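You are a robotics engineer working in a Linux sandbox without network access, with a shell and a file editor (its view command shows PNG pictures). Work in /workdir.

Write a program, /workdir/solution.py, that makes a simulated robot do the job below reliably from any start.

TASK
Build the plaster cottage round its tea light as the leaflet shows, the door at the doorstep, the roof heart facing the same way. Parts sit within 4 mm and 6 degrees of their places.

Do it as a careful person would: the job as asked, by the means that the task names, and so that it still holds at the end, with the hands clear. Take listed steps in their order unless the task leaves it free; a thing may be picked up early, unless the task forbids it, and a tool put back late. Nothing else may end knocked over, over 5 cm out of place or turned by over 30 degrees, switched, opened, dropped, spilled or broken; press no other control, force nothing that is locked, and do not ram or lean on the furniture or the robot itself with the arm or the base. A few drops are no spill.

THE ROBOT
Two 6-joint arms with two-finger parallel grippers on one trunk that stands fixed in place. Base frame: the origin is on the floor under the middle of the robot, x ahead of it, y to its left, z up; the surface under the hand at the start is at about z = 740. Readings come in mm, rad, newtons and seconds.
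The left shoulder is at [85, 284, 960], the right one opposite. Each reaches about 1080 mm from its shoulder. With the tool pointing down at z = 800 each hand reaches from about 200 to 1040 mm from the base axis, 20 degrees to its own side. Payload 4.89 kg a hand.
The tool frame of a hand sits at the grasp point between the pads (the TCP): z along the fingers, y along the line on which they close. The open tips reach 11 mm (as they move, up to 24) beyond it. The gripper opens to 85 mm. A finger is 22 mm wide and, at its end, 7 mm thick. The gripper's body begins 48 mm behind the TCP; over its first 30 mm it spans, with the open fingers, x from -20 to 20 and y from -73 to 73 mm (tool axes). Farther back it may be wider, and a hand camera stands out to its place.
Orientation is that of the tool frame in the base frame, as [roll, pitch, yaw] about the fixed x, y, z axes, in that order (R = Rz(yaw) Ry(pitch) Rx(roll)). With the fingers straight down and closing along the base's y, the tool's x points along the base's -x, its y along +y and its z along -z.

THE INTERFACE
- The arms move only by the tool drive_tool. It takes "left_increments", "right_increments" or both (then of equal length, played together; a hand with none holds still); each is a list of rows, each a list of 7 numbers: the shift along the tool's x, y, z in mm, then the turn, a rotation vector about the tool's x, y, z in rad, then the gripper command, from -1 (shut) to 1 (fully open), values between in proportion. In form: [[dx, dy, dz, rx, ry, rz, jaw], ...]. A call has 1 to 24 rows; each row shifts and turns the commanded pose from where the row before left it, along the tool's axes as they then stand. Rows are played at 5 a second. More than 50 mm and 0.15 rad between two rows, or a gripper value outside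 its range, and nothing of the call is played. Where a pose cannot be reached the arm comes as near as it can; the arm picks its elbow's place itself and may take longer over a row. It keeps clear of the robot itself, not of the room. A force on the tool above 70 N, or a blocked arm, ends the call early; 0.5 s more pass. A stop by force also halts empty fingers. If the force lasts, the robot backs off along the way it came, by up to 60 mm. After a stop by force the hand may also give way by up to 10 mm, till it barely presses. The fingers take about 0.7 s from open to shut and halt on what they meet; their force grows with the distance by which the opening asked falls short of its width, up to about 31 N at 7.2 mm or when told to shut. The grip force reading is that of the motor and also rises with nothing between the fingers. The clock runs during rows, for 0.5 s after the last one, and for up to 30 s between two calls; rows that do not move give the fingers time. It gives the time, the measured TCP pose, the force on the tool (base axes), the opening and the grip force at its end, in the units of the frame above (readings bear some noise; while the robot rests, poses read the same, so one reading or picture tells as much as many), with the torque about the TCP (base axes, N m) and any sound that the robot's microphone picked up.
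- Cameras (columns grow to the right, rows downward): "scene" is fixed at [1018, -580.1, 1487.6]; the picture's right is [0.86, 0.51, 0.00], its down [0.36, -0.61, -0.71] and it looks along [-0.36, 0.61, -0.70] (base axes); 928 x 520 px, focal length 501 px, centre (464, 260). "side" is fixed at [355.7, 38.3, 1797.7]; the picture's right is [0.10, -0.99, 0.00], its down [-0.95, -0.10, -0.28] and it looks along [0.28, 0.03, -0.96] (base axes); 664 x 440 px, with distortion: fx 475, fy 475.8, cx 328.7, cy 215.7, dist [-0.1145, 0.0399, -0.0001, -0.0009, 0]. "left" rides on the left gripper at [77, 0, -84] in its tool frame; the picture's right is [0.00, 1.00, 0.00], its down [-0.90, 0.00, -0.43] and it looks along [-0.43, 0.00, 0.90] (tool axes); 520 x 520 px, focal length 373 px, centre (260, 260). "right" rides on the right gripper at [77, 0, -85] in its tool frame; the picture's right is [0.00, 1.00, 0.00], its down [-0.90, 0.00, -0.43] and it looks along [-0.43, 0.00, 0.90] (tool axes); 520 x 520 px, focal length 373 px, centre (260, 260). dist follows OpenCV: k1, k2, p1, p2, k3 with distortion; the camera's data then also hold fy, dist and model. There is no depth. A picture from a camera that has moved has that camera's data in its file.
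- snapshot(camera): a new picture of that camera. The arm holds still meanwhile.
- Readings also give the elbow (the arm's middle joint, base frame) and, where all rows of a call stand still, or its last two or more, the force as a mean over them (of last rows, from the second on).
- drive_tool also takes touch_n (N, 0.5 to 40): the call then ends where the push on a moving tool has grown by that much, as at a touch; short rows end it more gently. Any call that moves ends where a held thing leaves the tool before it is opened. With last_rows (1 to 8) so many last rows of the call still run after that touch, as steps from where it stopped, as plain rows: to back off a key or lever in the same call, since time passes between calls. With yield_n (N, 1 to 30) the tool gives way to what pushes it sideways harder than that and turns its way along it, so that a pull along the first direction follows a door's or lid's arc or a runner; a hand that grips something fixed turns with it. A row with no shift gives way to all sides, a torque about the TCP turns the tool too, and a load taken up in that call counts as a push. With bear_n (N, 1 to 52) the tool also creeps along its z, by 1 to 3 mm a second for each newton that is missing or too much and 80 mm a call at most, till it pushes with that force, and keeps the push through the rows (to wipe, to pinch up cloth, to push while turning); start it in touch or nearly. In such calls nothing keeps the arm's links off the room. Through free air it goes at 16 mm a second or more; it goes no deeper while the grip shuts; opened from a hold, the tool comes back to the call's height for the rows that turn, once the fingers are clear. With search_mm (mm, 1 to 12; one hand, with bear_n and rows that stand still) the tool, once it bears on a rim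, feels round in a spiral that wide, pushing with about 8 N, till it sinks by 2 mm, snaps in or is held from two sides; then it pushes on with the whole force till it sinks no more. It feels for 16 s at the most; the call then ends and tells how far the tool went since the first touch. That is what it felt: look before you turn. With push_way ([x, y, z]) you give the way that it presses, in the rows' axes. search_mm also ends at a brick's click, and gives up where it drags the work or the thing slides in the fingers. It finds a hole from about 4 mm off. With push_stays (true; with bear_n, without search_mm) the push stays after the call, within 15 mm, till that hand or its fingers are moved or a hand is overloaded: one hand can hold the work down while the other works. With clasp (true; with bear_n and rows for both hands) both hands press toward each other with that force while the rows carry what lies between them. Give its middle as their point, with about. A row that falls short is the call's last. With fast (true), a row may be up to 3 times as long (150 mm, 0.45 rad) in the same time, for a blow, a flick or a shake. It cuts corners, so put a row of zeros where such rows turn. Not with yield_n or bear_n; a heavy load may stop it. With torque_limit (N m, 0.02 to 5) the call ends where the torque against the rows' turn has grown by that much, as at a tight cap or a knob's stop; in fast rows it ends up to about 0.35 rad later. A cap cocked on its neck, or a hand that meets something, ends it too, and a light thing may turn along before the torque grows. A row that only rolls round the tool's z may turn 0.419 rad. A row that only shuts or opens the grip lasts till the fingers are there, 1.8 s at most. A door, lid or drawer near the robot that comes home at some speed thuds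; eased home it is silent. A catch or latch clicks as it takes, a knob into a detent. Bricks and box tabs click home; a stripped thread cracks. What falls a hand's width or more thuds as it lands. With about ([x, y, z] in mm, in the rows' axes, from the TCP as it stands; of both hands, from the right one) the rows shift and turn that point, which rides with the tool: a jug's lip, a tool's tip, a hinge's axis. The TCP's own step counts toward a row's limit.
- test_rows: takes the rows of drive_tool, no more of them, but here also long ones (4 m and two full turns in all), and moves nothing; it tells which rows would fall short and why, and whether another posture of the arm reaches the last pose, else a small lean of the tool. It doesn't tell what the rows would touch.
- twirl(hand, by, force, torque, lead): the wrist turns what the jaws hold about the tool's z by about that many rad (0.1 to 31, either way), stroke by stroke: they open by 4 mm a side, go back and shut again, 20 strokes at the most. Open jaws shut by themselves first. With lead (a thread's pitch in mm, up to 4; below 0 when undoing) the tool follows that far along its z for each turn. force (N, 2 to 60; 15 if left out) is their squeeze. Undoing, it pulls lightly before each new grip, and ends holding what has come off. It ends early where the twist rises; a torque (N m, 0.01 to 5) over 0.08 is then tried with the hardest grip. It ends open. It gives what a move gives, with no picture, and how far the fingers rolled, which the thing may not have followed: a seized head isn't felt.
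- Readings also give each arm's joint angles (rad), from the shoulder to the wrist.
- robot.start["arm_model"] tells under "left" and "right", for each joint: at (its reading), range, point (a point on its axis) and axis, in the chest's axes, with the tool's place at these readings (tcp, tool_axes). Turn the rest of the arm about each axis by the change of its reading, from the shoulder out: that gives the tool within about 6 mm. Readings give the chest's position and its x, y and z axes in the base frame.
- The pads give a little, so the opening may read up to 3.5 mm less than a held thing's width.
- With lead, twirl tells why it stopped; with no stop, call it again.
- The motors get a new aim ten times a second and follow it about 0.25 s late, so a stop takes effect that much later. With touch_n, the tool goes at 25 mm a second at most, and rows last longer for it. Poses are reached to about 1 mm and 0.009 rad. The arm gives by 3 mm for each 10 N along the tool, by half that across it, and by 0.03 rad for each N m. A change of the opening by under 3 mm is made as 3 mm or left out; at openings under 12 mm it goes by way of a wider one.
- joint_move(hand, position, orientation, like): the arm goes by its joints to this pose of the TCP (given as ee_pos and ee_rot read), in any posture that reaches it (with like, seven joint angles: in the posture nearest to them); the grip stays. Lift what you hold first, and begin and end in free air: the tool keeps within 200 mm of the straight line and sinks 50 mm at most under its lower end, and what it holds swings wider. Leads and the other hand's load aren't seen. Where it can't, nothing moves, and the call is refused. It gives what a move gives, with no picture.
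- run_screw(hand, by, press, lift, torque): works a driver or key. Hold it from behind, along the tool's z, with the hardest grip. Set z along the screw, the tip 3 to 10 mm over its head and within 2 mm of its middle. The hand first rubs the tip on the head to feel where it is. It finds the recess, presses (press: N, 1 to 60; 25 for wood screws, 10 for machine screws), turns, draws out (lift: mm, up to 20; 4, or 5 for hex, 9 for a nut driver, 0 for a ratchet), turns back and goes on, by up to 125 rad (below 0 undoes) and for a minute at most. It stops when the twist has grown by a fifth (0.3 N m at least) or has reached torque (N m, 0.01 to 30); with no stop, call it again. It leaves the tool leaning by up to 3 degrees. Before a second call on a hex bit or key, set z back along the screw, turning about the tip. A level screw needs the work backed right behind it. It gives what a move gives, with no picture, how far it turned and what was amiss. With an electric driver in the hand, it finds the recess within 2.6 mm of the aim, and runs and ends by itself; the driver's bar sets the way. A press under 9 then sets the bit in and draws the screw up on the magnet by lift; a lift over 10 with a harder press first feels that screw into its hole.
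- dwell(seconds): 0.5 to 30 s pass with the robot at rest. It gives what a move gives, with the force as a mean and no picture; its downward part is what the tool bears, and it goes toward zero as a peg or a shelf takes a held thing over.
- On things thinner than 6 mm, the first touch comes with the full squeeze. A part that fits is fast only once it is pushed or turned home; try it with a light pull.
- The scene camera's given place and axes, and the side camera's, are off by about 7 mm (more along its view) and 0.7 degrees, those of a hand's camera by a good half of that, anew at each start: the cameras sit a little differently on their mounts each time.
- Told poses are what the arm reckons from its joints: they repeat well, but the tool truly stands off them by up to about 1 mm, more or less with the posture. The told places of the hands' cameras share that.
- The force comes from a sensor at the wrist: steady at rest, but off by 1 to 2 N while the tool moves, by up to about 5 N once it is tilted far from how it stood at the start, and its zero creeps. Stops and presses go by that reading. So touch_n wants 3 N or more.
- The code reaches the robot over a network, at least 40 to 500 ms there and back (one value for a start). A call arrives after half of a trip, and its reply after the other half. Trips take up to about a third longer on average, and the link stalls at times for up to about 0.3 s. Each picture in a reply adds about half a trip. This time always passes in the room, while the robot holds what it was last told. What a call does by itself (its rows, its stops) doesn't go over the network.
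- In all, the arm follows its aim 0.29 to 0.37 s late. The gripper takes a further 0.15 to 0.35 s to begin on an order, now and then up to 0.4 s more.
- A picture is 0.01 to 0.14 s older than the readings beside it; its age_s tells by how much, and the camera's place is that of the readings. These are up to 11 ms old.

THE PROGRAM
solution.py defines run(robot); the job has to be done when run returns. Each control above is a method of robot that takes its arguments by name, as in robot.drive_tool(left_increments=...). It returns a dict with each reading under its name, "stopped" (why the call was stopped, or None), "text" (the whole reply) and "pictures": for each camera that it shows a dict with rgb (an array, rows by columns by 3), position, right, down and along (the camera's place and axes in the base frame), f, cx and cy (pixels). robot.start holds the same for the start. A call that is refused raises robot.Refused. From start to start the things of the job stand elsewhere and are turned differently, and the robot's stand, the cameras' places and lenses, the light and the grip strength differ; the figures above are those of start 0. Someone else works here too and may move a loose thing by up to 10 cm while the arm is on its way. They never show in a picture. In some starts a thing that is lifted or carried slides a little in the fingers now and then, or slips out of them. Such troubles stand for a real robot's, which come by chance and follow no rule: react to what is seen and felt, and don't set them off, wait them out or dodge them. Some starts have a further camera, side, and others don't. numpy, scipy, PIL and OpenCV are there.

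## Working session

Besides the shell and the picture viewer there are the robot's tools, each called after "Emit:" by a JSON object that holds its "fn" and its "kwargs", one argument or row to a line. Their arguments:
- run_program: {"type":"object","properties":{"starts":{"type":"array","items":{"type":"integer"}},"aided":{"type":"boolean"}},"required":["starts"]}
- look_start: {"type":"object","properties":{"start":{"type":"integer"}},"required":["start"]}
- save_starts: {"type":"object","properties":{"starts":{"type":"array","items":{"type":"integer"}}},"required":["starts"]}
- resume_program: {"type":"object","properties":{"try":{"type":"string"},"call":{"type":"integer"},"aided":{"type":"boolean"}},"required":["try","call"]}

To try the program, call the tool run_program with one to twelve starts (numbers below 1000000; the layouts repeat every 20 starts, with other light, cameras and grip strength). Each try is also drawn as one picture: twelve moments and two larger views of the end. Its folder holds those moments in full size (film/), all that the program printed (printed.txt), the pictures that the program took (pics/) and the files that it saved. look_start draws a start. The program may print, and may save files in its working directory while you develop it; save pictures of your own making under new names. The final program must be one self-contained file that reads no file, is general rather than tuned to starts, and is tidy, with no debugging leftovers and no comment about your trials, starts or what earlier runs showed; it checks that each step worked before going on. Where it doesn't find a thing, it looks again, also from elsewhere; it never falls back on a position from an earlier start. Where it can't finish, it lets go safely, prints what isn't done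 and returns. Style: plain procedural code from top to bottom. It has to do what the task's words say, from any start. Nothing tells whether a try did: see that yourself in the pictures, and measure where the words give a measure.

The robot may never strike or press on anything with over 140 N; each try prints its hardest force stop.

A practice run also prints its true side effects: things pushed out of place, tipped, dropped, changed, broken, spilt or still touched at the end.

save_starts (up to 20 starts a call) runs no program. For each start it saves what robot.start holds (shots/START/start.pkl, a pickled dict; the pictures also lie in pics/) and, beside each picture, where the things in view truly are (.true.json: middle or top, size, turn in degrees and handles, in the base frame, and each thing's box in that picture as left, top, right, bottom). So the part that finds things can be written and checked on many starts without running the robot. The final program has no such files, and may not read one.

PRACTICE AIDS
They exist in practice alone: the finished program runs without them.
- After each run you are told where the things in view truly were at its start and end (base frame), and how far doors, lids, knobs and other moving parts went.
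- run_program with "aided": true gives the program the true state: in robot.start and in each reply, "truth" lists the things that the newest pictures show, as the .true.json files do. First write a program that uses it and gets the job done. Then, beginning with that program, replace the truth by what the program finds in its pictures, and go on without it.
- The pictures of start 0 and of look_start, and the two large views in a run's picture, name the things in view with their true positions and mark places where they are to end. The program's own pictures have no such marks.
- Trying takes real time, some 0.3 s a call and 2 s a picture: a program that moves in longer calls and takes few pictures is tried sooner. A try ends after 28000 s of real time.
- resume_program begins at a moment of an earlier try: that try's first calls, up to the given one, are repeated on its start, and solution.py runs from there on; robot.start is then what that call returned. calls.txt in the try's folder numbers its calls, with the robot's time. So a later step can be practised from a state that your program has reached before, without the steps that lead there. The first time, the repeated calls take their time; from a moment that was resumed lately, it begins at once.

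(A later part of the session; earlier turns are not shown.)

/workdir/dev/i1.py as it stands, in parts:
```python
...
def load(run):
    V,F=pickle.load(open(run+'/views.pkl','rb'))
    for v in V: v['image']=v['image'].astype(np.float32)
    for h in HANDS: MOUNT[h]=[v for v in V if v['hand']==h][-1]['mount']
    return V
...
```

Emit:
{"fn": "run_program", "kwargs": {
  "starts": [140,141,142,143,144,145,146,147,148,149]
}}

```text
start 140: the program ran to its end; ended at 1018 s after 422 calls; force stops 0; side effects: none; picture: runs/036_start140/film.png
truly, at the start (base frame, mm): cottage base middle [834.0, 24.0, 752.0], turned 2.0 degrees; battery tea light middle [884.0, -121.0, 759.0], turned -161.0 degrees; cottage heart wall middle [788.0, 371.0, 810.0], turned -91.0 degrees; cottage door wall middle [787.0, 239.0, 810.0], turned -91.0 degrees; cottage side wall middle [718.0, 372.0, 780.0], turned -91.0 degrees; cottage side wall middle [717.0, 240.0, 780.0], turned -91.0 degrees; cottage roof slab middle [576.0, 33.0, 754.0], turned -171.0 degrees; cottage roof slab middle [634.0, -122.0, 754.0], turned 98.0 degrees; cottage ridge beam middle [707.0, -200.0, 746.0], turned -104.0 degrees; cottage chimney middle [737.0, -273.0, 756.0], turned -17.0 degrees; cottage roof heart middle [994.0, -234.0, 764.0], turned 175.0 degrees; wall rack middle [752.0, 306.0, 749.0], turned -91.0 degrees; pink mould half middle [669.0, -417.0, 750.0], turned -87.0 degrees
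truly, at the end (base frame, mm): cottage base middle [834.0, 24.0, 752.0], turned 2.0 degrees; battery tea light middle [834.0, 23.0, 771.0], turned -143.0 degrees; cottage heart wall middle [832.0, 69.0, 814.0], turned -178.0 degrees; cottage door wall middle [836.0, -22.0, 814.0], turned 2.0 degrees; cottage side wall middle [874.0, 25.0, 784.0], turned 93.0 degrees; cottage side wall middle [794.0, 21.0, 784.0], turned -87.0 degrees; cottage roof slab middle [800.0, 22.0, 838.0], turned -178.0 degrees; cottage roof slab middle [868.0, 25.0, 838.0], turned 2.0 degrees; cottage ridge beam middle [834.0, 24.0, 858.0], turned -178.0 degrees; cottage chimney middle [832.0, 68.0, 881.0], turned 10.0 degrees; cottage roof heart middle [835.0, -22.0, 888.0], turned -178.0 degrees
The beam is not in the fingers; looking again.
The cottage is built.

start 141: the program ran to its end; ended at 1067 s after 446 calls; force stops 0; side effects: none; picture: runs/036_start141/film.png
truly, at the start (base frame, mm): cottage base middle [706.0, 56.0, 752.0], turned -80.0 degrees; battery tea light middle [844.0, -92.0, 759.0], turned 114.0 degrees; cottage heart wall middle [715.0, 384.0, 810.0], turned -115.0 degrees; cottage door wall middle [659.0, 264.0, 810.0], turned -115.0 degrees; cottage side wall middle [652.0, 413.0, 780.0], turned -115.0 degrees; cottage side wall middle [596.0, 294.0, 780.0], turned -115.0 degrees; cottage roof slab middle [676.0, -71.0, 754.0], turned -92.0 degrees; cottage roof slab middle [528.0, -179.0, 754.0], turned 109.0 degrees; cottage ridge beam middle [692.0, -220.0, 746.0], turned -98.0 degrees; cottage chimney middle [556.0, 4.0, 756.0], turned 8.0 degrees; cottage roof heart middle [850.0, -174.0, 764.0], turned -95.0 degrees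; wall rack middle [655.0, 339.0, 749.0], turned -115.0 degrees; cottage leaflet middle [926.0, 175.0, 873.0], turned -88.0 degrees; pink mould half middle [619.0, -417.0, 750.0], turned -87.0 degrees; blue mould half middle [719.0, -417.0, 749.0], turned -87.0 degrees
truly, at the end (base frame, mm): cottage base middle [706.0, 56.0, 752.0], turned -80.0 degrees; battery tea light middle [705.0, 55.0, 771.0], turned 125.0 degrees; cottage heart wall middle [751.0, 64.0, 814.0], turned 100.0 degrees; cottage door wall middle [661.0, 48.0, 814.0], turned 100.0 degrees; cottage side wall middle [713.0, 17.0, 784.0], turned -170.0 degrees; cottage side wall middle [699.0, 95.0, 784.0], turned 10.0 degrees; cottage roof slab middle [712.0, 22.0, 838.0], turned -80.0 degrees; cottage roof slab middle [700.0, 89.0, 838.0], turned 100.0 degrees; cottage ridge beam middle [707.0, 55.0, 858.0], turned -80.0 degrees; cottage chimney middle [751.0, 64.0, 880.0], turned 18.0 degrees; cottage roof heart middle [661.0, 47.0, 888.0], turned -80.0 degrees; pink mould half middle [619.0, -417.0, 750.0], turned -87.0 degrees
The door wall has slid in the fingers.
The first side wall has slipped from the fingers; looking again.
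The heart has slid in the fingers.
The cottage is built.

start 142: the program ran to its end; ended at 818 s after 334 calls; force stops 0; side effects: none; picture: runs/036_start142/film.png
truly, at the start (base frame, mm): cottage base middle [623.0, 54.0, 752.0], turned -93.0 degrees; battery tea light middle [804.0, -1.0, 759.0], turned 8.0 degrees; cottage heart wall middle [717.0, 372.0, 810.0], turned -81.0 degrees; cottage door wall middle [738.0, 242.0, 810.0], turned -81.0 degrees; cottage side wall middle [648.0, 360.0, 780.0], turned -81.0 degrees; cottage side wall middle [669.0, 230.0, 780.0], turned -81.0 degrees; cottage roof slab middle [777.0, -80.0, 754.0], turned 99.0 degrees; cottage roof slab middle [832.0, -296.0, 754.0], turned -110.0 degrees; cottage ridge beam middle [615.0, -103.0, 746.0], turned 53.0 degrees; cottage chimney middle [665.0, -264.0, 756.0], turned 150.0 degrees; cottage roof heart middle [725.0, -204.0, 764.0], turned 39.0 degrees; wall rack middle [693.0, 301.0, 749.0], turned -81.0 degrees; pink mould half middle [619.0, -417.0, 750.0], turned -87.0 degrees; blue mould half middle [719.0, -417.0, 749.0], turned -87.0 degrees
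truly, at the end (base frame, mm): cottage base middle [623.0, 54.0, 752.0], turned -93.0 degrees; battery tea light middle [623.0, 54.0, 771.0], turned 6.0 degrees; cottage heart wall middle [668.0, 52.0, 814.0], turned 87.0 degrees; cottage door wall middle [578.0, 57.0, 814.0], turned -93.0 degrees; cottage side wall middle [625.0, 95.0, 784.0], turned -3.0 degrees; cottage side wall middle [622.0, 15.0, 784.0], turned -3.0 degrees; cottage roof slab middle [625.0, 89.0, 838.0], turned 87.0 degrees; cottage roof slab middle [621.0, 21.0, 838.0], turned -93.0 degrees; cottage ridge beam middle [623.0, 55.0, 858.0], turned 87.0 degrees; cottage chimney middle [669.0, 52.0, 880.0], turned 179.0 degrees; cottage roof heart middle [578.0, 57.0, 888.0], turned 87.0 degrees; pink mould half middle [619.0, -417.0, 750.0], turned -87.0 degrees
The cottage is built.

start 143: the program ran to its end; ended at 828 s after 368 calls; force stops 0; side effects: none; picture: runs/036_start143/film.png
truly, at the start (base frame, mm): cottage base middle [659.0, 43.0, 752.0], turned -86.0 degrees; battery tea light middle [797.0, 47.0, 759.0], turned -176.0 degrees; cottage heart wall middle [675.0, 390.0, 810.0], turned -106.0 degrees; cottage door wall middle [639.0, 263.0, 810.0], turned -106.0 degrees; cottage side wall middle [607.0, 408.0, 780.0], turned -106.0 degrees; cottage side wall middle [572.0, 281.0, 780.0], turned -106.0 degrees; cottage roof slab middle [596.0, -81.0, 754.0], turned -96.0 degrees; cottage roof slab middle [665.0, -212.0, 754.0], turned 96.0 degrees; cottage ridge beam middle [789.0, -138.0, 746.0], turned -29.0 degrees; cottage chimney middle [487.0, -244.0, 756.0], turned 111.0 degrees; cottage roof heart middle [799.0, -294.0, 764.0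], turned -36.0 degrees; wall rack middle [623.0, 336.0, 749.0], turned -106.0 degrees; pink mould half middle [619.0, -417.0, 750.0], turned -87.0 degrees; blue mould half middle [719.0, -417.0, 749.0], turned -87.0 degrees
truly, at the end (base frame, mm): cottage base middle [659.0, 43.0, 752.0], turned -86.0 degrees; battery tea light middle [659.0, 43.0, 771.0], turned 173.0 degrees; cottage heart wall middle [704.0, 46.0, 814.0], turned 94.0 degrees; cottage door wall middle [614.0, 40.0, 814.0], turned 93.0 degrees; cottage side wall middle [656.0, 83.0, 784.0], turned -177.0 degrees; cottage side wall middle [662.0, 3.0, 784.0], turned -176.0 degrees; cottage roof slab middle [662.0, 9.0, 838.0], turned -86.0 degrees; cottage roof slab middle [657.0, 77.0, 838.0], turned 94.0 degrees; cottage ridge beam middle [659.0, 43.0, 858.0], turned -86.0 degrees; cottage chimney middle [705.0, 47.0, 881.0], turned 146.0 degrees; cottage roof heart middle [614.0, 41.0, 888.0], turned 94.0 degrees; pink mould half middle [619.0, -417.0, 750.0], turned -87.0 degrees; wall rack middle [623.0, 336.0, 749.0], turned -106.0 degrees
The cottage is built.

start 144: the program ran to its end; ended at 1054 s after 403 calls; force stops 0; side effects: none; picture: runs/036_start144/film.png
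truly, at the start (base frame, mm): cottage base middle [663.0, 58.0, 752.0], turned 122.0 degrees; battery tea light middle [774.0, -187.0, 759.0], turned -163.0 degrees; cottage heart wall middle [671.0, 366.0, 810.0], turned -117.0 degrees; cottage door wall middle [611.0, 249.0, 810.0], turned -117.0 degrees; cottage side wall middle [609.0, 398.0, 780.0], turned -117.0 degrees; cottage side wall middle [548.0, 281.0, 780.0], turned -117.0 degrees; cottage roof slab middle [508.0, -264.0, 754.0], turned 103.0 degrees; cottage roof slab middle [696.0, -89.0, 754.0], turned 93.0 degrees; cottage ridge beam middle [888.0, -254.0, 746.0], turned -59.0 degrees; cottage chimney middle [626.0, -186.0, 756.0], turned -157.0 degrees; cottage roof heart middle [699.0, -264.0, 764.0], turned 47.0 degrees; wall rack middle [610.0, 324.0, 749.0], turned -117.0 degrees; cottage leaflet middle [953.0, 138.0, 873.0], turned -83.0 degrees; pink mould half middle [619.0, -417.0, 750.0], turned -87.0 degrees
truly, at the end (base frame, mm): cottage base middle [663.0, 58.0, 752.0], turned 122.0 degrees; battery tea light middle [664.0, 58.0, 771.0], turned -145.0 degrees; cottage heart wall middle [625.0, 34.0, 814.0], turned 122.0 degrees; cottage door wall middle [701.0, 82.0, 814.0], turned 122.0 degrees; cottage side wall middle [685.0, 25.0, 784.0], turned -148.0 degrees; cottage side wall middle [642.0, 92.0, 784.0], turned -148.0 degrees; cottage roof slab middle [681.0, 29.0, 838.0], turned -58.0 degrees; cottage roof slab middle [645.0, 87.0, 838.0], turned 122.0 degrees; cottage ridge beam middle [664.0, 58.0, 858.0], turned -57.0 degrees; cottage chimney middle [625.0, 34.0, 880.0], turned -139.0 degrees; cottage roof heart middle [701.0, 82.0, 888.0], turned -58.0 degrees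; pink mould half middle [619.0, -417.0, 750.0], turned -87.0 degrees; wall rack middle [610.0, 324.0, 749.0], turned -117.0 degrees
After the ridge beam, not every part is seen in its seat; looking again.
The cottage is built.

start 145: the program ran to its end; ended at 822 s after 367 calls; force stops 0; side effects: none; picture: runs/036_start145/film.png
truly, at the start (base frame, mm): cottage base middle [719.0, 97.0, 752.0], turned -90.0 degrees; battery tea light middle [865.0, 120.0, 759.0], turned -168.0 degrees; cottage heart wall middle [695.0, 396.0, 810.0], turned -83.0 degrees; cottage door wall middle [712.0, 266.0, 810.0], turned -83.0 degrees; cottage side wall middle [626.0, 387.0, 780.0], turned -83.0 degrees; cottage side wall middle [643.0, 257.0, 780.0], turned -83.0 degrees; cottage roof slab middle [806.0, -36.0, 754.0], turned -101.0 degrees; cottage roof slab middle [605.0, -125.0, 754.0], turned -95.0 degrees; cottage ridge beam middle [730.0, -161.0, 746.0], turned 21.0 degrees; cottage chimney middle [717.0, -257.0, 756.0], turned 80.0 degrees; cottage roof heart middle [869.0, -112.0, 764.0], turned 158.0 degrees; wall rack middle [669.0, 327.0, 749.0], turned -83.0 degrees; pink mould half middle [669.0, -367.0, 750.0], turned -87.0 degrees; cottage leaflet middle [1019.0, 140.0, 873.0], turned -87.0 degrees; blue mould half middle [769.0, -367.0, 749.0], turned -87.0 degrees
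truly, at the end (base frame, mm): cottage base middle [719.0, 98.0, 752.0], turned -90.0 degrees; battery tea light middle [719.0, 98.0, 771.0], turned -168.0 degrees; cottage heart wall middle [764.0, 98.0, 814.0], turned 90.0 degrees; cottage door wall middle [674.0, 97.0, 814.0], turned -90.0 degrees; cottage side wall middle [719.0, 138.0, 784.0], turned 180.0 degrees; cottage side wall middle [719.0, 57.0, 784.0], turned 0.0 degrees; cottage roof slab middle [719.0, 132.0, 838.0], turned 90.0 degrees; cottage roof slab middle [719.0, 64.0, 838.0], turned -90.0 degrees; cottage ridge beam middle [719.0, 98.0, 858.0], turned 90.0 degrees; cottage chimney middle [765.0, 98.0, 880.0], turned 111.0 degrees; cottage roof heart middle [673.0, 98.0, 888.0], turned -90.0 degrees
The door wall has slid in the fingers.
The heart has slid in the fingers.
The cottage is built.

start 146: the program ran to its end; ended at 938 s after 370 calls; force stops 0; side effects: none; picture: runs/036_start146/film.png
truly, at the start (base frame, mm): cottage base middle [769.0, 147.0, 752.0], turned -90.0 degrees; battery tea light middle [902.0, 106.0, 759.0], turned -145.0 degrees; cottage heart wall middle [775.0, 461.0, 810.0], turned -83.0 degrees; cottage door wall middle [791.0, 330.0, 810.0], turned -83.0 degrees; cottage side wall middle [705.0, 453.0, 780.0], turned -83.0 degrees; cottage side wall middle [722.0, 322.0, 780.0], turned -83.0 degrees; cottage roof slab middle [800.0, -45.0, 754.0], turned -77.0 degrees; cottage roof slab middle [962.0, -154.0, 754.0], turned -9.0 degrees; cottage ridge beam middle [669.0, -148.0, 746.0], turned -171.0 degrees; cottage chimney middle [638.0, 101.0, 756.0], turned 103.0 degrees; cottage roof heart middle [1010.0, -23.0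, 764.0], turned 178.0 degrees; wall rack middle [748.0, 392.0, 749.0], turned -83.0 degrees; pink mould half middle [719.0, -317.0, 750.0], turned -87.0 degrees; blue mould half middle [819.0, -317.0, 749.0], turned -87.0 degrees
truly, at the end (base frame, mm): cottage base middle [769.0, 147.0, 752.0], turned -90.0 degrees; battery tea light middle [769.0, 147.0, 771.0], turned -145.0 degrees; cottage heart wall middle [814.0, 148.0, 814.0], turned 90.0 degrees; cottage door wall middle [724.0, 148.0, 814.0], turned -90.0 degrees; cottage side wall middle [769.0, 107.0, 784.0], turned 180.0 degrees; cottage side wall middle [769.0, 188.0, 784.0], turned 0.0 degrees; cottage roof slab middle [769.0, 113.0, 838.0], turned -90.0 degrees; cottage roof slab middle [769.0, 182.0, 838.0], turned 90.0 degrees; cottage ridge beam middle [769.0, 147.0, 858.0], turned -90.0 degrees; cottage chimney middle [814.0, 147.0, 880.0], turned 103.0 degrees; cottage roof heart middle [724.0, 148.0, 888.0], turned -90.0 degrees
The cottage is built.

start 147: the program ran to its end; ended at 933 s after 368 calls; force stops 0; side effects: none; picture: runs/036_start147/film.png
truly, at the start (base frame, mm): cottage base middle [542.0, 93.0, 752.0], turned -90.0 degrees; battery tea light middle [896.0, -160.0, 759.0], turned -161.0 degrees; cottage heart wall middle [636.0, 389.0, 810.0], turned -80.0 degrees; cottage door wall middle [658.0, 259.0, 810.0], turned -80.0 degrees; cottage side wall middle [567.0, 377.0, 780.0], turned -80.0 degrees; cottage side wall middle [589.0, 247.0, 780.0], turned -80.0 degrees; cottage roof slab middle [526.0, -85.0, 754.0], turned 8.0 degrees; cottage roof slab middle [711.0, -49.0, 754.0], turned -8.0 degrees; cottage ridge beam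 middle [664.0, -213.0, 746.0], turned -101.0 degrees; cottage chimney middle [668.0, 101.0, 756.0], turned 178.0 degrees; cottage roof heart middle [721.0, -146.0, 764.0], turned -22.0 degrees; wall rack middle [612.0, 318.0, 749.0], turned -80.0 degrees; pink mould half middle [569.0, -367.0, 750.0], turned -87.0 degrees; blue mould half middle [669.0, -367.0, 749.0], turned -87.0 degrees; cottage leaflet middle [927.0, 132.0, 873.0], turned -88.0 degrees
truly, at the end (base frame, mm): cottage base middle [542.0, 93.0, 752.0], turned -90.0 degrees; battery tea light middle [541.0, 93.0, 771.0], turned -147.0 degrees; cottage heart wall middle [587.0, 93.0, 814.0], turned 90.0 degrees; cottage door wall middle [497.0, 94.0, 814.0], turned -90.0 degrees; cottage side wall middle [543.0, 133.0, 784.0], turned 179.0 degrees; cottage side wall middle [541.0, 53.0, 784.0], turned 0.0 degrees; cottage roof slab middle [542.0, 127.0, 838.0], turned 90.0 degrees; cottage roof slab middle [542.0, 59.0, 838.0], turned -90.0 degrees; cottage ridge beam middle [542.0, 94.0, 858.0], turned -90.0 degrees; cottage chimney middle [587.0, 92.0, 880.0], turned -174.0 degrees; cottage roof heart middle [497.0, 93.0, 888.0], turned 89.0 degrees; pink mould half middle [569.0, -367.0, 750.0], turned -87.0 degrees; wall rack middle [612.0, 318.0, 749.0], turned -80.0 degrees
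The cottage is built.

start 148: the program ran to its end; ended at 966 s after 363 calls; force stops 0; side effects: none; picture: runs/036_start148/film.png
truly, at the start (base frame, mm): cottage base middle [626.0, 25.0, 752.0], turned 29.0 degrees; battery tea light middle [765.0, -44.0, 759.0], turned 14.0 degrees; cottage heart wall middle [625.0, 365.0, 810.0], turned -70.0 degrees; cottage door wall middle [670.0, 241.0, 810.0], turned -70.0 degrees; cottage side wall middle [559.0, 342.0, 780.0], turned -70.0 degrees; cottage side wall middle [604.0, 217.0, 780.0], turned -70.0 degrees; cottage roof slab middle [807.0, -153.0, 754.0], turned 97.0 degrees; cottage roof slab middle [638.0, -149.0, 754.0], turned 81.0 degrees; cottage ridge beam middle [657.0, -239.0, 746.0], turned -70.0 degrees; cottage chimney middle [897.0, -277.0, 756.0], turned -34.0 degrees; cottage roof heart middle [752.0, -264.0, 764.0], turned -100.0 degrees; wall rack middle [614.0, 291.0, 749.0], turned -70.0 degrees; pink mould half middle [619.0, -417.0, 750.0], turned -87.0 degrees
truly, at the end (base frame, mm): cottage base middle [626.0, 25.0, 752.0], turned 29.0 degrees; battery tea light middle [626.0, 24.0, 771.0], turned 28.0 degrees; cottage heart wall middle [604.0, 64.0, 814.0], turned -151.0 degrees; cottage door wall middle [648.0, -15.0, 814.0], turned 29.0 degrees; cottage side wall middle [592.0, 5.0, 784.0], turned -61.0 degrees; cottage side wall middle [661.0, 44.0, 784.0], turned -61.0 degrees; cottage roof slab middle [596.0, 8.0, 838.0], turned -151.0 degrees; cottage roof slab middle [656.0, 42.0, 838.0], turned 29.0 degrees; cottage ridge beam middle [626.0, 25.0, 858.0], turned -151.0 degrees; cottage chimney middle [604.0, 64.0, 880.0], turned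 -3.0 degrees; cottage roof heart middle [648.0, -14.0, 888.0], turned -151.0 degrees; pink mould half middle [619.0, -417.0, 750.0], turned -87.0 degrees; wall rack middle [614.0, 291.0, 749.0], turned -70.0 degrees
The cottage is built.

start 149: the program ran to its end; ended at 863 s after 345 calls; force stops 0; side effects: none; picture: runs/036_start149/film.png
truly, at the start (base frame, mm): cottage base middle [586.0, 12.0, 752.0], turned -146.0 degrees; battery tea light middle [765.0, -136.0, 759.0], turned 139.0 degrees; cottage heart wall middle [648.0, 388.0, 810.0], turned -80.0 degrees; cottage door wall middle [671.0, 258.0, 810.0], turned -80.0 degrees; cottage side wall middle [579.0, 376.0, 780.0], turned -80.0 degrees; cottage side wall middle [602.0, 246.0, 780.0], turned -80.0 degrees; cottage roof slab middle [784.0, 196.0, 754.0], turned 153.0 degrees; cottage roof slab middle [492.0, -172.0, 754.0], turned 68.0 degrees; cottage ridge beam middle [752.0, -231.0, 746.0], turned 106.0 degrees; cottage chimney middle [751.0, 84.0, 756.0], turned 52.0 degrees; cottage roof heart middle [922.0, -292.0, 764.0], turned -157.0 degrees; wall rack middle [625.0, 317.0, 749.0], turned -80.0 degrees; pink mould half middle [619.0, -417.0, 750.0], turned -87.0 degrees; blue mould half middle [719.0, -417.0, 749.0], turned -87.0 degrees
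truly, at the end (base frame, mm): cottage base middle [586.0, 12.0, 752.0], turned -146.0 degrees; battery tea light middle [586.0, 12.0, 771.0], turned 158.0 degrees; cottage heart wall middle [612.0, -25.0, 814.0], turned -145.0 degrees; cottage door wall middle [561.0, 50.0, 814.0], turned 35.0 degrees; cottage side wall middle [619.0, 35.0, 784.0], turned 124.0 degrees; cottage side wall middle [553.0, -10.0, 784.0], turned -56.0 degrees; cottage roof slab middle [558.0, -7.0, 838.0], turned -146.0 degrees; cottage roof slab middle [614.0, 32.0, 838.0], turned 34.0 degrees; cottage ridge beam middle [587.0, 12.0, 858.0], turned 34.0 degrees; cottage chimney middle [613.0, -25.0, 880.0], turned 42.0 degrees; cottage roof heart middle [561.0, 49.0, 888.0], turned -146.0 degrees; pink mould half middle [619.0, -417.0, 750.0], turned -87.0 degrees
The cottage is built.
```

Emit:
{"fn": "run_program", "kwargs": {
  "starts": [150,151,152,153,154,155,156,157,158,159]
}}

```text
start 150: the program ran to its end; ended at 1059 s after 421 calls; force stops 0; side effects: none; picture: runs/037_start150/film.png
truly, at the start (base frame, mm): cottage base middle [432.0, 34.0, 752.0], turned -141.0 degrees; battery tea light middle [728.0, -298.0, 759.0], turned -57.0 degrees; cottage heart wall middle [585.0, 408.0, 810.0], turned -81.0 degrees; cottage door wall middle [605.0, 278.0, 810.0], turned -81.0 degrees; cottage side wall middle [516.0, 398.0, 780.0], turned -81.0 degrees; cottage side wall middle [536.0, 267.0, 780.0], turned -81.0 degrees; cottage roof slab middle [666.0, -146.0, 754.0], turned -171.0 degrees; cottage roof slab middle [500.0, -131.0, 754.0], turned 97.0 degrees; cottage ridge beam middle [432.0, -220.0, 746.0], turned -106.0 degrees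; cottage chimney middle [581.0, 84.0, 756.0], turned 34.0 degrees; cottage roof heart middle [628.0, -273.0, 764.0], turned -100.0 degrees; wall rack middle [560.0, 338.0, 749.0], turned -81.0 degrees; pink mould half middle [519.0, -417.0, 750.0], turned -87.0 degrees; blue mould half middle [619.0, -417.0, 749.0], turned -87.0 degrees; cottage leaflet middle [863.0, 71.0, 873.0], turned -86.0 degrees
truly, at the end (base frame, mm): cottage base middle [432.0, 34.0, 752.0], turned -141.0 degrees; battery tea light middle [432.0, 34.0, 771.0], turned -17.0 degrees; cottage heart wall middle [461.0, -1.0, 814.0], turned -141.0 degrees; cottage door wall middle [404.0, 69.0, 814.0], turned 40.0 degrees; cottage side wall middle [463.0, 59.0, 784.0], turned 129.0 degrees; cottage side wall middle [401.0, 8.0, 784.0], turned -51.0 degrees; cottage roof slab middle [406.0, 12.0, 838.0], turned -140.0 degrees; cottage roof slab middle [459.0, 55.0, 838.0], turned 40.0 degrees; cottage ridge beam middle [432.0, 34.0, 858.0], turned -141.0 degrees; cottage chimney middle [462.0, -1.0, 880.0], turned 26.0 degrees; cottage roof heart middle [404.0, 69.0, 888.0], turned -141.0 degrees; pink mould half middle [519.0, -417.0, 750.0], turned -87.0 degrees; wall rack middle [560.0, 338.0, 749.0], turned -81.0 degrees; blue mould half middle [619.0, -417.0, 749.0], turned -87.0 degrees
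The door wall has slid in the fingers.
The heart wall has slid in the fingers.
The side wall has slid in the fingers.
The slab is not in the fingers; looking again.
The cottage is built.

start 151: the program ran to its end; ended at 956 s after 410 calls; force stops 0; side effects: none; picture: runs/037_start151/film.png
truly, at the start (base frame, mm): cottage base middle [758.0, 150.0, 752.0], turned 172.0 degrees; battery tea light middle [798.0, -7.0, 759.0], turned 173.0 degrees; cottage heart wall middle [757.0, 472.0, 810.0], turned -109.0 degrees; cottage door wall middle [715.0, 347.0, 810.0], turned -109.0 degrees; cottage side wall middle [690.0, 495.0, 780.0], turned -109.0 degrees; cottage side wall middle [648.0, 370.0, 780.0], turned -109.0 degrees; cottage roof slab middle [641.0, 19.0, 754.0], turned -90.0 degrees; cottage roof slab middle [677.0, -62.0, 754.0], turned 96.0 degrees; cottage ridge beam middle [516.0, -198.0, 746.0], turned 83.0 degrees; cottage chimney middle [792.0, -64.0, 756.0], turned 43.0 degrees; cottage roof heart middle [819.0, -181.0, 764.0], turned 5.0 degrees; wall rack middle [703.0, 421.0, 749.0], turned -109.0 degrees; pink mould half middle [619.0, -317.0, 750.0], turned -87.0 degrees; blue mould half middle [719.0, -317.0, 749.0], turned -87.0 degrees
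truly, at the end (base frame, mm): cottage base middle [758.0, 150.0, 752.0], turned 172.0 degrees; battery tea light middle [758.0, 150.0, 771.0], turned -151.0 degrees; cottage heart wall middle [753.0, 106.0, 814.0], turned 172.0 degrees; cottage door wall middle [765.0, 195.0, 814.0], turned 172.0 degrees; cottage side wall middle [798.0, 145.0, 784.0], turned 82.0 degrees; cottage roof slab middle [725.0, 155.0, 838.0], turned 172.0 degrees; cottage roof slab middle [792.0, 146.0, 838.0], turned -8.0 degrees; cottage ridge beam middle [759.0, 150.0, 858.0], turned -8.0 degrees; cottage chimney middle [752.0, 106.0, 880.0], turned 60.0 degrees; cottage roof heart middle [764.0, 194.0, 888.0], turned -8.0 degrees; pink mould half middle [619.0, -317.0, 750.0], turned -87.0 degrees
The heart wall has slid in the fingers.
The heart wall did not go home; looking again.
The side wall has slid in the fingers.
The beam has slid in the fingers.
The cottage is built.

start 152: the program ran to its end; ended at 1298 s after 496 calls; force stops 0; side effects: none; picture: runs/037_start152/film.png
truly, at the start (base frame, mm): cottage base middle [697.0, 71.0, 752.0], turned -90.0 degrees; battery tea light middle [852.0, 99.0, 759.0], turned 79.0 degrees; cottage heart wall middle [798.0, 385.0, 810.0], turned -78.0 degrees; cottage door wall middle [826.0, 256.0, 810.0], turned -78.0 degrees; cottage side wall middle [730.0, 370.0, 780.0], turned -78.0 degrees; cottage side wall middle [757.0, 241.0, 780.0], turned -78.0 degrees; cottage roof slab middle [729.0, -67.0, 754.0], turned -104.0 degrees; cottage roof slab middle [779.0, -188.0, 754.0], turned -111.0 degrees; cottage ridge beam middle [554.0, -105.0, 746.0], turned 151.0 degrees; cottage chimney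 middle [879.0, -231.0, 756.0], turned -36.0 degrees; cottage roof heart middle [974.0, -239.0, 764.0], turned -52.0 degrees; wall rack middle [778.0, 313.0, 749.0], turned -78.0 degrees; pink mould half middle [669.0, -417.0, 750.0], turned -87.0 degrees
truly, at the end (base frame, mm): cottage base middle [697.0, 71.0, 752.0], turned -90.0 degrees; battery tea light middle [696.0, 72.0, 771.0], turned 79.0 degrees; cottage heart wall middle [742.0, 72.0, 814.0], turned 90.0 degrees; cottage door wall middle [652.0, 71.0, 814.0], turned -90.0 degrees; cottage side wall middle [696.0, 112.0, 784.0], turned 1.0 degrees; cottage side wall middle [697.0, 32.0, 784.0], turned 1.0 degrees; cottage roof slab middle [698.0, 37.0, 838.0], turned -90.0 degrees; cottage roof slab middle [696.0, 106.0, 838.0], turned 90.0 degrees; cottage ridge beam middle [698.0, 72.0, 858.0], turned 90.0 degrees; cottage chimney middle [742.0, 72.0, 880.0], turned -5.0 degrees; cottage roof heart middle [652.0, 72.0, 888.0], turned 91.0 degrees
After the first side wall, not every part is seen in its seat; looking again.
The second roof slab has slipped from the fingers; looking again.
The heart has slid in the fingers.
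The cottage is built.

start 153: the program ran to its end; ended at 915 s after 364 calls; force stops 0; side effects: none; picture: runs/037_start153/film.png
truly, at the start (base frame, mm): cottage base middle [657.0, 82.0, 752.0], turned -102.0 degrees; battery tea light middle [915.0, -29.0, 759.0], turned 53.0 degrees; cottage heart wall middle [751.0, 402.0, 810.0], turned -91.0 degrees; cottage door wall middle [750.0, 270.0, 810.0], turned -91.0 degrees; cottage side wall middle [681.0, 403.0, 780.0], turned -91.0 degrees; cottage side wall middle [680.0, 271.0, 780.0], turned -91.0 degrees; cottage roof slab middle [585.0, -109.0, 754.0], turned -15.0 degrees; cottage roof slab middle [827.0, 58.0, 754.0], turned -168.0 degrees; cottage ridge beam middle [687.0, -219.0, 746.0], turned -18.0 degrees; cottage chimney middle [751.0, -163.0, 756.0], turned -126.0 degrees; cottage roof heart middle [840.0, -201.0, 764.0], turned -11.0 degrees; wall rack middle [715.0, 336.0, 749.0], turned -91.0 degrees; pink mould half middle [719.0, -417.0, 750.0], turned -87.0 degrees; blue mould half middle [819.0, -417.0, 749.0], turned -87.0 degrees
truly, at the end (base frame, mm): cottage base middle [657.0, 82.0, 752.0], turned -102.0 degrees; battery tea light middle [657.0, 82.0, 771.0], turned 56.0 degrees; cottage heart wall middle [701.0, 73.0, 814.0], turned 78.0 degrees; cottage door wall middle [613.0, 91.0, 814.0], turned -102.0 degrees; cottage side wall middle [665.0, 121.0, 784.0], turned 168.0 degrees; cottage side wall middle [649.0, 42.0, 784.0], turned -12.0 degrees; cottage roof slab middle [650.0, 49.0, 838.0], turned -102.0 degrees; cottage roof slab middle [664.0, 115.0, 838.0], turned 78.0 degrees; cottage ridge beam middle [657.0, 82.0, 858.0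], turned -102.0 degrees; cottage chimney middle [701.0, 73.0, 880.0], turned -109.0 degrees; cottage roof heart middle [613.0, 91.0, 888.0], turned 78.0 degrees
The door wall has slid in the fingers.
The side wall has slid in the fingers.
The slab has slid in the fingers.
The heart has slid in the fingers.
The cottage is built.

start 154: the program ran to its end; ended at 1036 s after 415 calls; force stops 0; side effects: none; picture: runs/037_start154/film.png
truly, at the start (base frame, mm): cottage base middle [579.0, 60.0, 752.0], turned -102.0 degrees; battery tea light middle [721.0, 39.0, 759.0], turned -90.0 degrees; cottage heart wall middle [711.0, 403.0, 810.0], turned -94.0 degrees; cottage door wall middle [701.0, 271.0, 810.0], turned -94.0 degrees; cottage side wall middle [641.0, 408.0, 780.0], turned -94.0 degrees; cottage side wall middle [631.0, 276.0, 780.0], turned -94.0 degrees; cottage roof slab middle [408.0, 65.0, 754.0], turned -167.0 degrees; cottage roof slab middle [551.0, -100.0, 754.0], turned 53.0 degrees; cottage ridge beam middle [466.0, -243.0, 746.0], turned -80.0 degrees; cottage chimney middle [770.0, -103.0, 756.0], turned -3.0 degrees; cottage roof heart middle [655.0, -151.0, 764.0], turned 91.0 degrees; wall rack middle [671.0, 340.0, 749.0], turned -94.0 degrees; pink mould half middle [519.0, -367.0, 750.0], turned -87.0 degrees; cottage leaflet middle [882.0, 142.0, 873.0], turned -90.0 degrees; blue mould half middle [619.0, -367.0, 749.0], turned -87.0 degrees
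truly, at the end (base frame, mm): cottage base middle [579.0, 60.0, 752.0], turned -102.0 degrees; battery tea light middle [579.0, 60.0, 771.0], turned -103.0 degrees; cottage heart wall middle [624.0, 50.0, 814.0], turned 78.0 degrees; cottage door wall middle [535.0, 69.0, 814.0], turned 78.0 degrees; cottage side wall middle [571.0, 21.0, 784.0], turned 168.0 degrees; cottage side wall middle [588.0, 99.0, 784.0], turned 168.0 degrees; cottage roof slab middle [572.0, 27.0, 838.0], turned -102.0 degrees; cottage roof slab middle [586.0, 93.0, 838.0], turned 78.0 degrees; cottage ridge beam middle [580.0, 60.0, 858.0], turned -102.0 degrees; cottage chimney middle [624.0, 51.0, 880.0], turned 9.0 degrees; cottage roof heart middle [535.0, 70.0, 888.0], turned 78.0 degrees; pink mould half middle [519.0, -367.0, 750.0], turned -87.0 degrees; clamp base middle [544.0, -573.0, 774.0], turned -90.0 degrees; blue mould half middle [619.0, -367.0, 749.0], turned -87.0 degrees
The door wall has slid in the fingers.
The heart wall has slid in the fingers.
The heart wall did not go home; looking again.
The side wall has slid in the fingers.
The cottage is built.

start 155: the program ran to its end; ended at 1344 s after 506 calls; force stops 0; side effects: none; picture: runs/037_start155/film.png
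truly, at the start (base frame, mm): cottage base middle [670.0, 100.0, 752.0], turned 177.0 degrees; battery tea light middle [794.0, -151.0, 759.0], turned 109.0 degrees; cottage heart wall middle [600.0, 390.0, 810.0], turned -121.0 degrees; cottage door wall middle [532.0, 277.0, 810.0], turned -121.0 degrees; cottage side wall middle [540.0, 426.0, 780.0], turned -121.0 degrees; cottage side wall middle [472.0, 313.0, 780.0], turned -121.0 degrees; cottage roof slab middle [439.0, 26.0, 754.0], turned 60.0 degrees; cottage roof slab middle [473.0, 146.0, 754.0], turned 71.0 degrees; cottage ridge beam middle [629.0, -68.0, 746.0], turned -26.0 degrees; cottage chimney middle [739.0, -191.0, 756.0], turned -163.0 degrees; cottage roof heart middle [736.0, -270.0, 764.0], turned 127.0 degrees; wall rack middle [536.0, 352.0, 749.0], turned -121.0 degrees; pink mould half middle [519.0, -367.0, 750.0], turned -87.0 degrees; blue mould half middle [619.0, -367.0, 749.0], turned -87.0 degrees; cottage leaflet middle [878.0, 114.0, 873.0], turned -92.0 degrees
truly, at the end (base frame, mm): cottage base middle [670.0, 100.0, 752.0], turned 177.0 degrees; battery tea light middle [670.0, 100.0, 771.0], turned 147.0 degrees; cottage heart wall middle [668.0, 55.0, 814.0], turned 177.0 degrees; cottage door wall middle [673.0, 145.0, 814.0], turned 177.0 degrees; cottage side wall middle [630.0, 102.0, 784.0], turned 86.0 degrees; cottage side wall middle [710.0, 98.0, 784.0], turned 88.0 degrees; cottage roof slab middle [636.0, 102.0, 838.0], turned 177.0 degrees; cottage roof slab middle [704.0, 99.0, 838.0], turned -3.0 degrees; cottage ridge beam middle [671.0, 101.0, 858.0], turned -3.0 degrees; cottage chimney middle [668.0, 56.0, 880.0], turned -151.0 degrees;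 cottage roof heart middle [673.0, 145.0, 888.0], turned 177.0 degrees; pink mould half middle [519.0, -367.0, 750.0], turned -87.0 degrees; wall rack middle [536.0, 352.0, 749.0], turned -121.0 degrees; clamp base middle [544.0, -573.0, 774.0], turned -90.0 degrees; blue mould half middle [619.0, -367.0, 749.0], turned -87.0 degrees
The side wall has slid in the fingers.
The side wall has slid in the fingers.
The slab is not in the fingers; looking again.
The slab is not in the fingers; looking again.
The cottage is built.

start 156: the program ran to its end; ended at 970 s after 437 calls; force stops 0; side effects: none; picture: runs/037_start156/film.png
truly, at the start (base frame, mm): cottage base middle [588.0, 46.0, 752.0], turned 94.0 degrees; battery tea light middle [670.0, -141.0, 759.0], turned -27.0 degrees; cottage heart wall middle [724.0, 352.0, 810.0], turned -115.0 degrees; cottage door wall middle [668.0, 233.0, 810.0], turned -115.0 degrees; cottage side wall middle [661.0, 382.0, 780.0], turned -115.0 degrees; cottage side wall middle [605.0, 262.0, 780.0], turned -115.0 degrees; cottage roof slab middle [529.0, -80.0, 754.0], turned -95.0 degrees; cottage roof slab middle [441.0, -179.0, 754.0], turned 92.0 degrees; cottage ridge beam middle [577.0, -309.0, 746.0], turned -81.0 degrees; cottage chimney middle [839.0, -242.0, 756.0], turned 85.0 degrees; cottage roof heart middle [764.0, -176.0, 764.0], turned 7.0 degrees; wall rack middle [664.0, 307.0, 749.0], turned -115.0 degrees; pink mould half middle [519.0, -417.0, 750.0], turned -87.0 degrees; blue mould half middle [619.0, -417.0, 749.0], turned -87.0 degrees; cottage leaflet middle [883.0, 78.0, 873.0], turned -90.0 degrees
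truly, at the end (base frame, mm): cottage base middle [588.0, 46.0, 752.0], turned 94.0 degrees; battery tea light middle [588.0, 46.0, 771.0], turned -7.0 degrees; cottage heart wall middle [543.0, 43.0, 814.0], turned 94.0 degrees; cottage door wall middle [634.0, 50.0, 814.0], turned 94.0 degrees; cottage side wall middle [591.0, 6.0, 784.0], turned -175.0 degrees; cottage roof slab middle [591.0, 13.0, 838.0], turned -86.0 degrees; cottage roof slab middle [586.0, 81.0, 838.0], turned 94.0 degrees; cottage ridge beam middle [588.0, 47.0, 858.0], turned -86.0 degrees; cottage chimney middle [543.0, 43.0, 880.0], turned 124.0 degrees; cottage roof heart middle [634.0, 49.0, 888.0], turned 94.0 degrees; pink mould half middle [519.0, -417.0, 750.0], turned -87.0 degrees; blue mould half middle [619.0, -417.0, 749.0], turned -87.0 degrees
The chimney is not in the fingers; looking again.
The cottage is built.

start 157: the program ran to its end; ended at 879 s after 362 calls; force stops 0; side effects: none; picture: runs/037_start157/film.png
truly, at the start (base frame, mm): cottage base middle [610.0, 45.0, 752.0], turned 16.0 degrees; battery tea light middle [873.0, -109.0, 759.0], turned 53.0 degrees; cottage heart wall middle [625.0, 390.0, 810.0], turned -80.0 degrees; cottage door wall middle [648.0, 260.0, 810.0], turned -80.0 degrees; cottage side wall middle [556.0, 377.0, 780.0], turned -80.0 degrees; cottage side wall middle [579.0, 247.0, 780.0], turned -80.0 degrees; cottage roof slab middle [513.0, -133.0, 754.0], turned -31.0 degrees; cottage roof slab middle [771.0, -21.0, 754.0], turned 179.0 degrees; cottage ridge beam middle [729.0, -133.0, 746.0], turned 84.0 degrees; cottage chimney middle [858.0, -291.0, 756.0], turned -178.0 degrees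; cottage roof heart middle [719.0, -205.0, 764.0], turned 156.0 degrees; pink mould half middle [619.0, -367.0, 750.0], turned -87.0 degrees; blue mould half middle [719.0, -367.0, 749.0], turned -87.0 degrees; wall rack middle [602.0, 318.0, 749.0], turned -80.0 degrees; clamp base middle [644.0, -573.0, 774.0], turned -90.0 degrees; cottage leaflet middle [960.0, 217.0, 873.0], turned -85.0 degrees
truly, at the end (base frame, mm): cottage base middle [610.0, 45.0, 752.0], turned 16.0 degrees; battery tea light middle [610.0, 45.0, 771.0], turned 68.0 degrees; cottage heart wall middle [598.0, 88.0, 814.0], turned -164.0 degrees; cottage door wall middle [622.0, 2.0, 814.0], turned 15.0 degrees; cottage side wall middle [572.0, 34.0, 784.0], turned 106.0 degrees; cottage side wall middle [648.0, 56.0, 784.0], turned -74.0 degrees; cottage roof slab middle [643.0, 55.0, 838.0], turned 16.0 degrees; cottage roof slab middle [577.0, 36.0, 838.0], turned -164.0 degrees; cottage ridge beam middle [610.0, 46.0, 858.0], turned -165.0 degrees; cottage chimney middle [598.0, 88.0, 880.0], turned -147.0 degrees; cottage roof heart middle [622.0, 2.0, 888.0], turned -164.0 degrees; wall rack middle [602.0, 318.0, 749.0], turned -80.0 degrees; pink mould half middle [619.0, -367.0, 750.0], turned -87.0 degrees
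The cottage is built.

start 158: the program ran to its end; ended at 906 s after 375 calls; force stops 0; side effects: none; picture: runs/037_start158/film.png
truly, at the start (base frame, mm): cottage base middle [602.0, 51.0, 752.0], turned -89.0 degrees; battery tea light middle [727.0, -16.0, 759.0], turned -7.0 degrees; cottage heart wall middle [674.0, 362.0, 810.0], turned -74.0 degrees; cottage door wall middle [710.0, 235.0, 810.0], turned -74.0 degrees; cottage side wall middle [606.0, 343.0, 780.0], turned -74.0 degrees; cottage side wall middle [642.0, 216.0, 780.0], turned -74.0 degrees; cottage roof slab middle [599.0, -67.0, 754.0], turned 96.0 degrees; cottage roof slab middle [584.0, -192.0, 754.0], turned 94.0 degrees; cottage ridge beam middle [591.0, -281.0, 746.0], turned 70.0 degrees; cottage chimney middle [750.0, -79.0, 756.0], turned -153.0 degrees; cottage roof heart middle [872.0, -115.0, 764.0], turned 71.0 degrees; wall rack middle [658.0, 289.0, 749.0], turned -74.0 degrees; blue mould half middle [669.0, -417.0, 749.0], turned -87.0 degrees; pink mould half middle [569.0, -417.0, 750.0], turned -87.0 degrees; cottage leaflet middle [900.0, 185.0, 873.0], turned -84.0 degrees
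truly, at the end (base frame, mm): cottage base middle [602.0, 51.0, 752.0], turned -89.0 degrees; battery tea light middle [602.0, 51.0, 771.0], turned -6.0 degrees; cottage heart wall middle [647.0, 52.0, 814.0], turned 91.0 degrees; cottage door wall middle [557.0, 51.0, 814.0], turned -89.0 degrees; cottage side wall middle [602.0, 91.0, 784.0], turned 2.0 degrees; cottage side wall middle [604.0, 12.0, 784.0], turned 2.0 degrees; cottage roof slab middle [602.0, 86.0, 838.0], turned 91.0 degrees; cottage roof slab middle [604.0, 18.0, 838.0], turned -89.0 degrees; cottage ridge beam middle [603.0, 52.0, 858.0], turned 91.0 degrees; cottage chimney middle [647.0, 52.0, 880.0], turned -136.0 degrees; cottage roof heart middle [557.0, 50.0, 888.0], turned 91.0 degrees; pink mould half middle [569.0, -417.0, 750.0], turned -87.0 degrees
The cottage is built.

start 159: the program ran to its end; ended at 877 s after 357 calls; force stops 0; side effects: none; picture: runs/037_start159/film.png
truly, at the start (base frame, mm): cottage base middle [627.0, 23.0, 752.0], turned -3.0 degrees; battery tea light middle [845.0, -171.0, 759.0], turned -62.0 degrees; cottage heart wall middle [730.0, 371.0, 810.0], turned -97.0 degrees; cottage door wall middle [714.0, 240.0, 810.0], turned -97.0 degrees; cottage side wall middle [661.0, 379.0, 780.0], turned -97.0 degrees; cottage side wall middle [645.0, 248.0, 780.0], turned -97.0 degrees; cottage roof slab middle [711.0, -158.0, 754.0], turned 120.0 degrees; cottage roof slab middle [820.0, 164.0, 754.0], turned -162.0 degrees; cottage ridge beam middle [474.0, -135.0, 746.0], turned -112.0 degrees; cottage chimney middle [754.0, 8.0, 756.0], turned -110.0 degrees; cottage roof heart middle [711.0, -247.0, 764.0],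 turned -166.0 degrees; wall rack middle [688.0, 310.0, 749.0], turned -97.0 degrees; pink mould half middle [619.0, -417.0, 750.0], turned -87.0 degrees; blue mould half middle [719.0, -417.0, 749.0], turned -87.0 degrees
truly, at the end (base frame, mm): cottage base middle [627.0, 23.0, 752.0], turned -3.0 degrees; battery tea light middle [626.0, 23.0, 771.0], turned -49.0 degrees; cottage heart wall middle [629.0, 68.0, 814.0], turned 177.0 degrees; cottage door wall middle [625.0, -22.0, 814.0], turned 177.0 degrees; cottage side wall middle [667.0, 21.0, 784.0], turned 88.0 degrees; cottage side wall middle [587.0, 25.0, 784.0], turned 88.0 degrees; cottage roof slab middle [661.0, 22.0, 838.0], turned -3.0 degrees; cottage roof slab middle [593.0, 25.0, 838.0], turned 177.0 degrees; cottage ridge beam middle [628.0, 24.0, 858.0], turned -3.0 degrees; cottage chimney middle [629.0, 68.0, 880.0], turned -125.0 degrees; cottage roof heart middle [625.0, -22.0, 888.0], turned 178.0 degrees; pink mould half middle [619.0, -417.0, 750.0], turned -87.0 degrees
The heart wall has slid in the fingers.
The beam has slid in the fingers.
The cottage is built.
```

```bash
cd /workdir; cat > dev/chk.py <<'E'
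import numpy as np
# start: base x y yaw | light | heart wall | door wall | sides | slabs | beam | chimney | heart   (x y yaw)
D={140:"834 24 2|834 23|832 69 -178|836 -22 2|874 25 93,794 21 -87|800 22 -178,868 25 2|834 24 -178|832 68|835 -22 -178",
141:"706 56 -80|705 55|751 64 100|661 48 100|713 17 -170,699 95 10|712 22 -80,700 89 100|707 55 -80|751 64|661 47 -80",
142:"623 54 -93|623 54|668 52 87|578 57 -93|625 95 -3,622 15 -3|625 89 87,621 21 -93|623 55 87|669 52|578 57 87",
143:"659 43 -86|659 43|704 46 94|614 40 93|656 83 -177,662 3 -176|662 9 -86,657 77 94|659 43 -86|705 47|614 41 94",
144:"663 58 122|664 58|625 34 122|701 82 122|685 25 -148,642 92 -148|681 29 -58,645 87 122|664 58 -57|625 34|701 82 -58",
145:"719 98 -90|719 98|764 98 90|674 97 -90|719 138 180,719 57 0|719 132 90,719 64 -90|719 98 90|765 98|673 98 -90",
146:"769 147 -90|769 147|814 148 90|724 148 -90|769 107 180,769 188 0|769 113 -90,769 182 90|769 147 -90|814 147|724 148 -90",
147:"542 93 -90|541 93|587 93 90|497 94 -90|543 133 179,541 53 0|542 127 90,542 59 -90|542 94 -90|587 92|497 93 89",
148:"626 25 29|626 24|604 64 -151|648 -15 29|592 5 -61,661 44 -61|596 8 -151,656 42 29|626 25 -151|604 64|648 -14 -151",
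149:"586 12 -146|586 12|612 -25 -145|561 50 35|619 35 124,553 -10 -56|558 -7 -146,614 32 34|587 12 34|613 -25|561 49 -146",
150:"432 34 -141|432 34|461 -1 -141|404 69 40|463 59 129,401 8 -51|406 12 -140,459 55 40|432 34 -141|462 -1|404 69 -141",
151:"758 150 172|758 150|753 106 172|765 195 172|798 145 82|725 155 172,792 146 -8|759 150 -8|752 106|764 194 -8",
152:"697 71 -90|696 72|742 72 90|652 71 -90|696 112 1,697 32 1|698 37 -90,696 106 90|698 72 90|742 72|652 72 91",
153:"657 82 -102|657 82|701 73 78|613 91 -102|665 121 168,649 42 -12|650 49 -102,664 115 78|657 82 -102|701 73|613 91 78",
154:"579 60 -102|579 60|624 50 78|535 69 78|571 21 168,588 99 168|572 27 -102,586 93 78|580 60 -102|624 51|535 70 78",
155:"670 100 177|670 100|668 55 177|673 145 177|630 102 86,710 98 88|636 102 177,704 99 -3|671 101 -3|668 56|673 145 177",
156:"588 46 94|588 46|543 43 94|634 50 94|591 6 -175|591 13 -86,586 81 94|588 47 -86|543 43|634 49 94",
157:"610 45 16|610 45|598 88 -164|622 2 15|572 34 106,648 56 -74|643 55 16,577 36 -164|610 46 -165|598 88|622 2 -164",
158:"602 51 -89|602 51|647 52 91|557 51 -89|602 91 2,604 12 2|602 86 91,604 18 -89|603 52 91|647 52|557 50 91",
159:"627 23 -3|626 23|629 68 177|625 -22 177|667 21 88,587 25 88|661 22 -3,593 25 177|628 24 -3|629 68|625 -22 178"}
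S=[((0,0),0),((0,45.1),0),((0,-45.1),0),((40,0),90),((34,0),0),((0,0),0),((0,45.1),0),((0,-45.1),0)]
W=[]
for s,t in D.items():
    f=t.split('|'); x,y,a=map(float,f[0].split()); c,n=np.cos(np.radians(a)),np.sin(np.radians(a))
    for g,(p,b) in zip(f[1:],S):
        for e in g.split(','):
            v=list(map(float,e.split())); l=np.array([c*(v[0]-x)+n*(v[1]-y),-n*(v[0]-x)+c*(v[1]-y)])
            if p[0]: l[0]=abs(l[0])
            W.append((np.linalg.norm(l-p),abs((v[2]-a-b+90)%180-90) if len(v)>2 else 0))
print(np.max(W,0))
E
python3 dev/chk.py; python3 - <<'E'
import glob,json,cv2,numpy as np
def seq(run,s):
    P=sorted(glob.glob(f'runs/{run}_start{s}/pics/*.json')); P=[p for p in P if not p.split('/')[-1].startswith('000')]
    return P,[json.load(open(p))['position'][2] for p in P]
ims=[]
def add(p,t):
    im=cv2.imread(p.replace('.json','.png')); cv2.putText(im,t+':'+p.split('/')[-1][:3],(4,22),0,0.7,(0,255,255),2); ims.append(cv2.resize(im,(300,300),interpolation=cv2.INTER_AREA))
for run,s in (('036',140),('036',141),('037',150),('037',152),('037',155),('037',156)):
    P,z=seq(run,s)
    for k in range(13,len(P)-6):
        if z[k-1]<1120 and min(z[k:k+6])>1150: add(P[k-2],str(s)); add(P[k-1],str(s))
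while len(ims)%4: ims.append(0*ims[0])
cv2.imwrite('dev/m.png',np.vstack([np.hstack(ims[i:i+4]) for i in range(0,len(ims),4)]))
ims=[]
for s in (151,156):
    P,z=seq('037',s)
    for p in P[-5:]: add(p,str(s))
cv2.imwrite('dev/m2.png',np.vstack([np.hstack(ims[i:i+5]) for i in range(0,len(ims),5)]))
E
```

```text
[1.82252798 1.        ]
```

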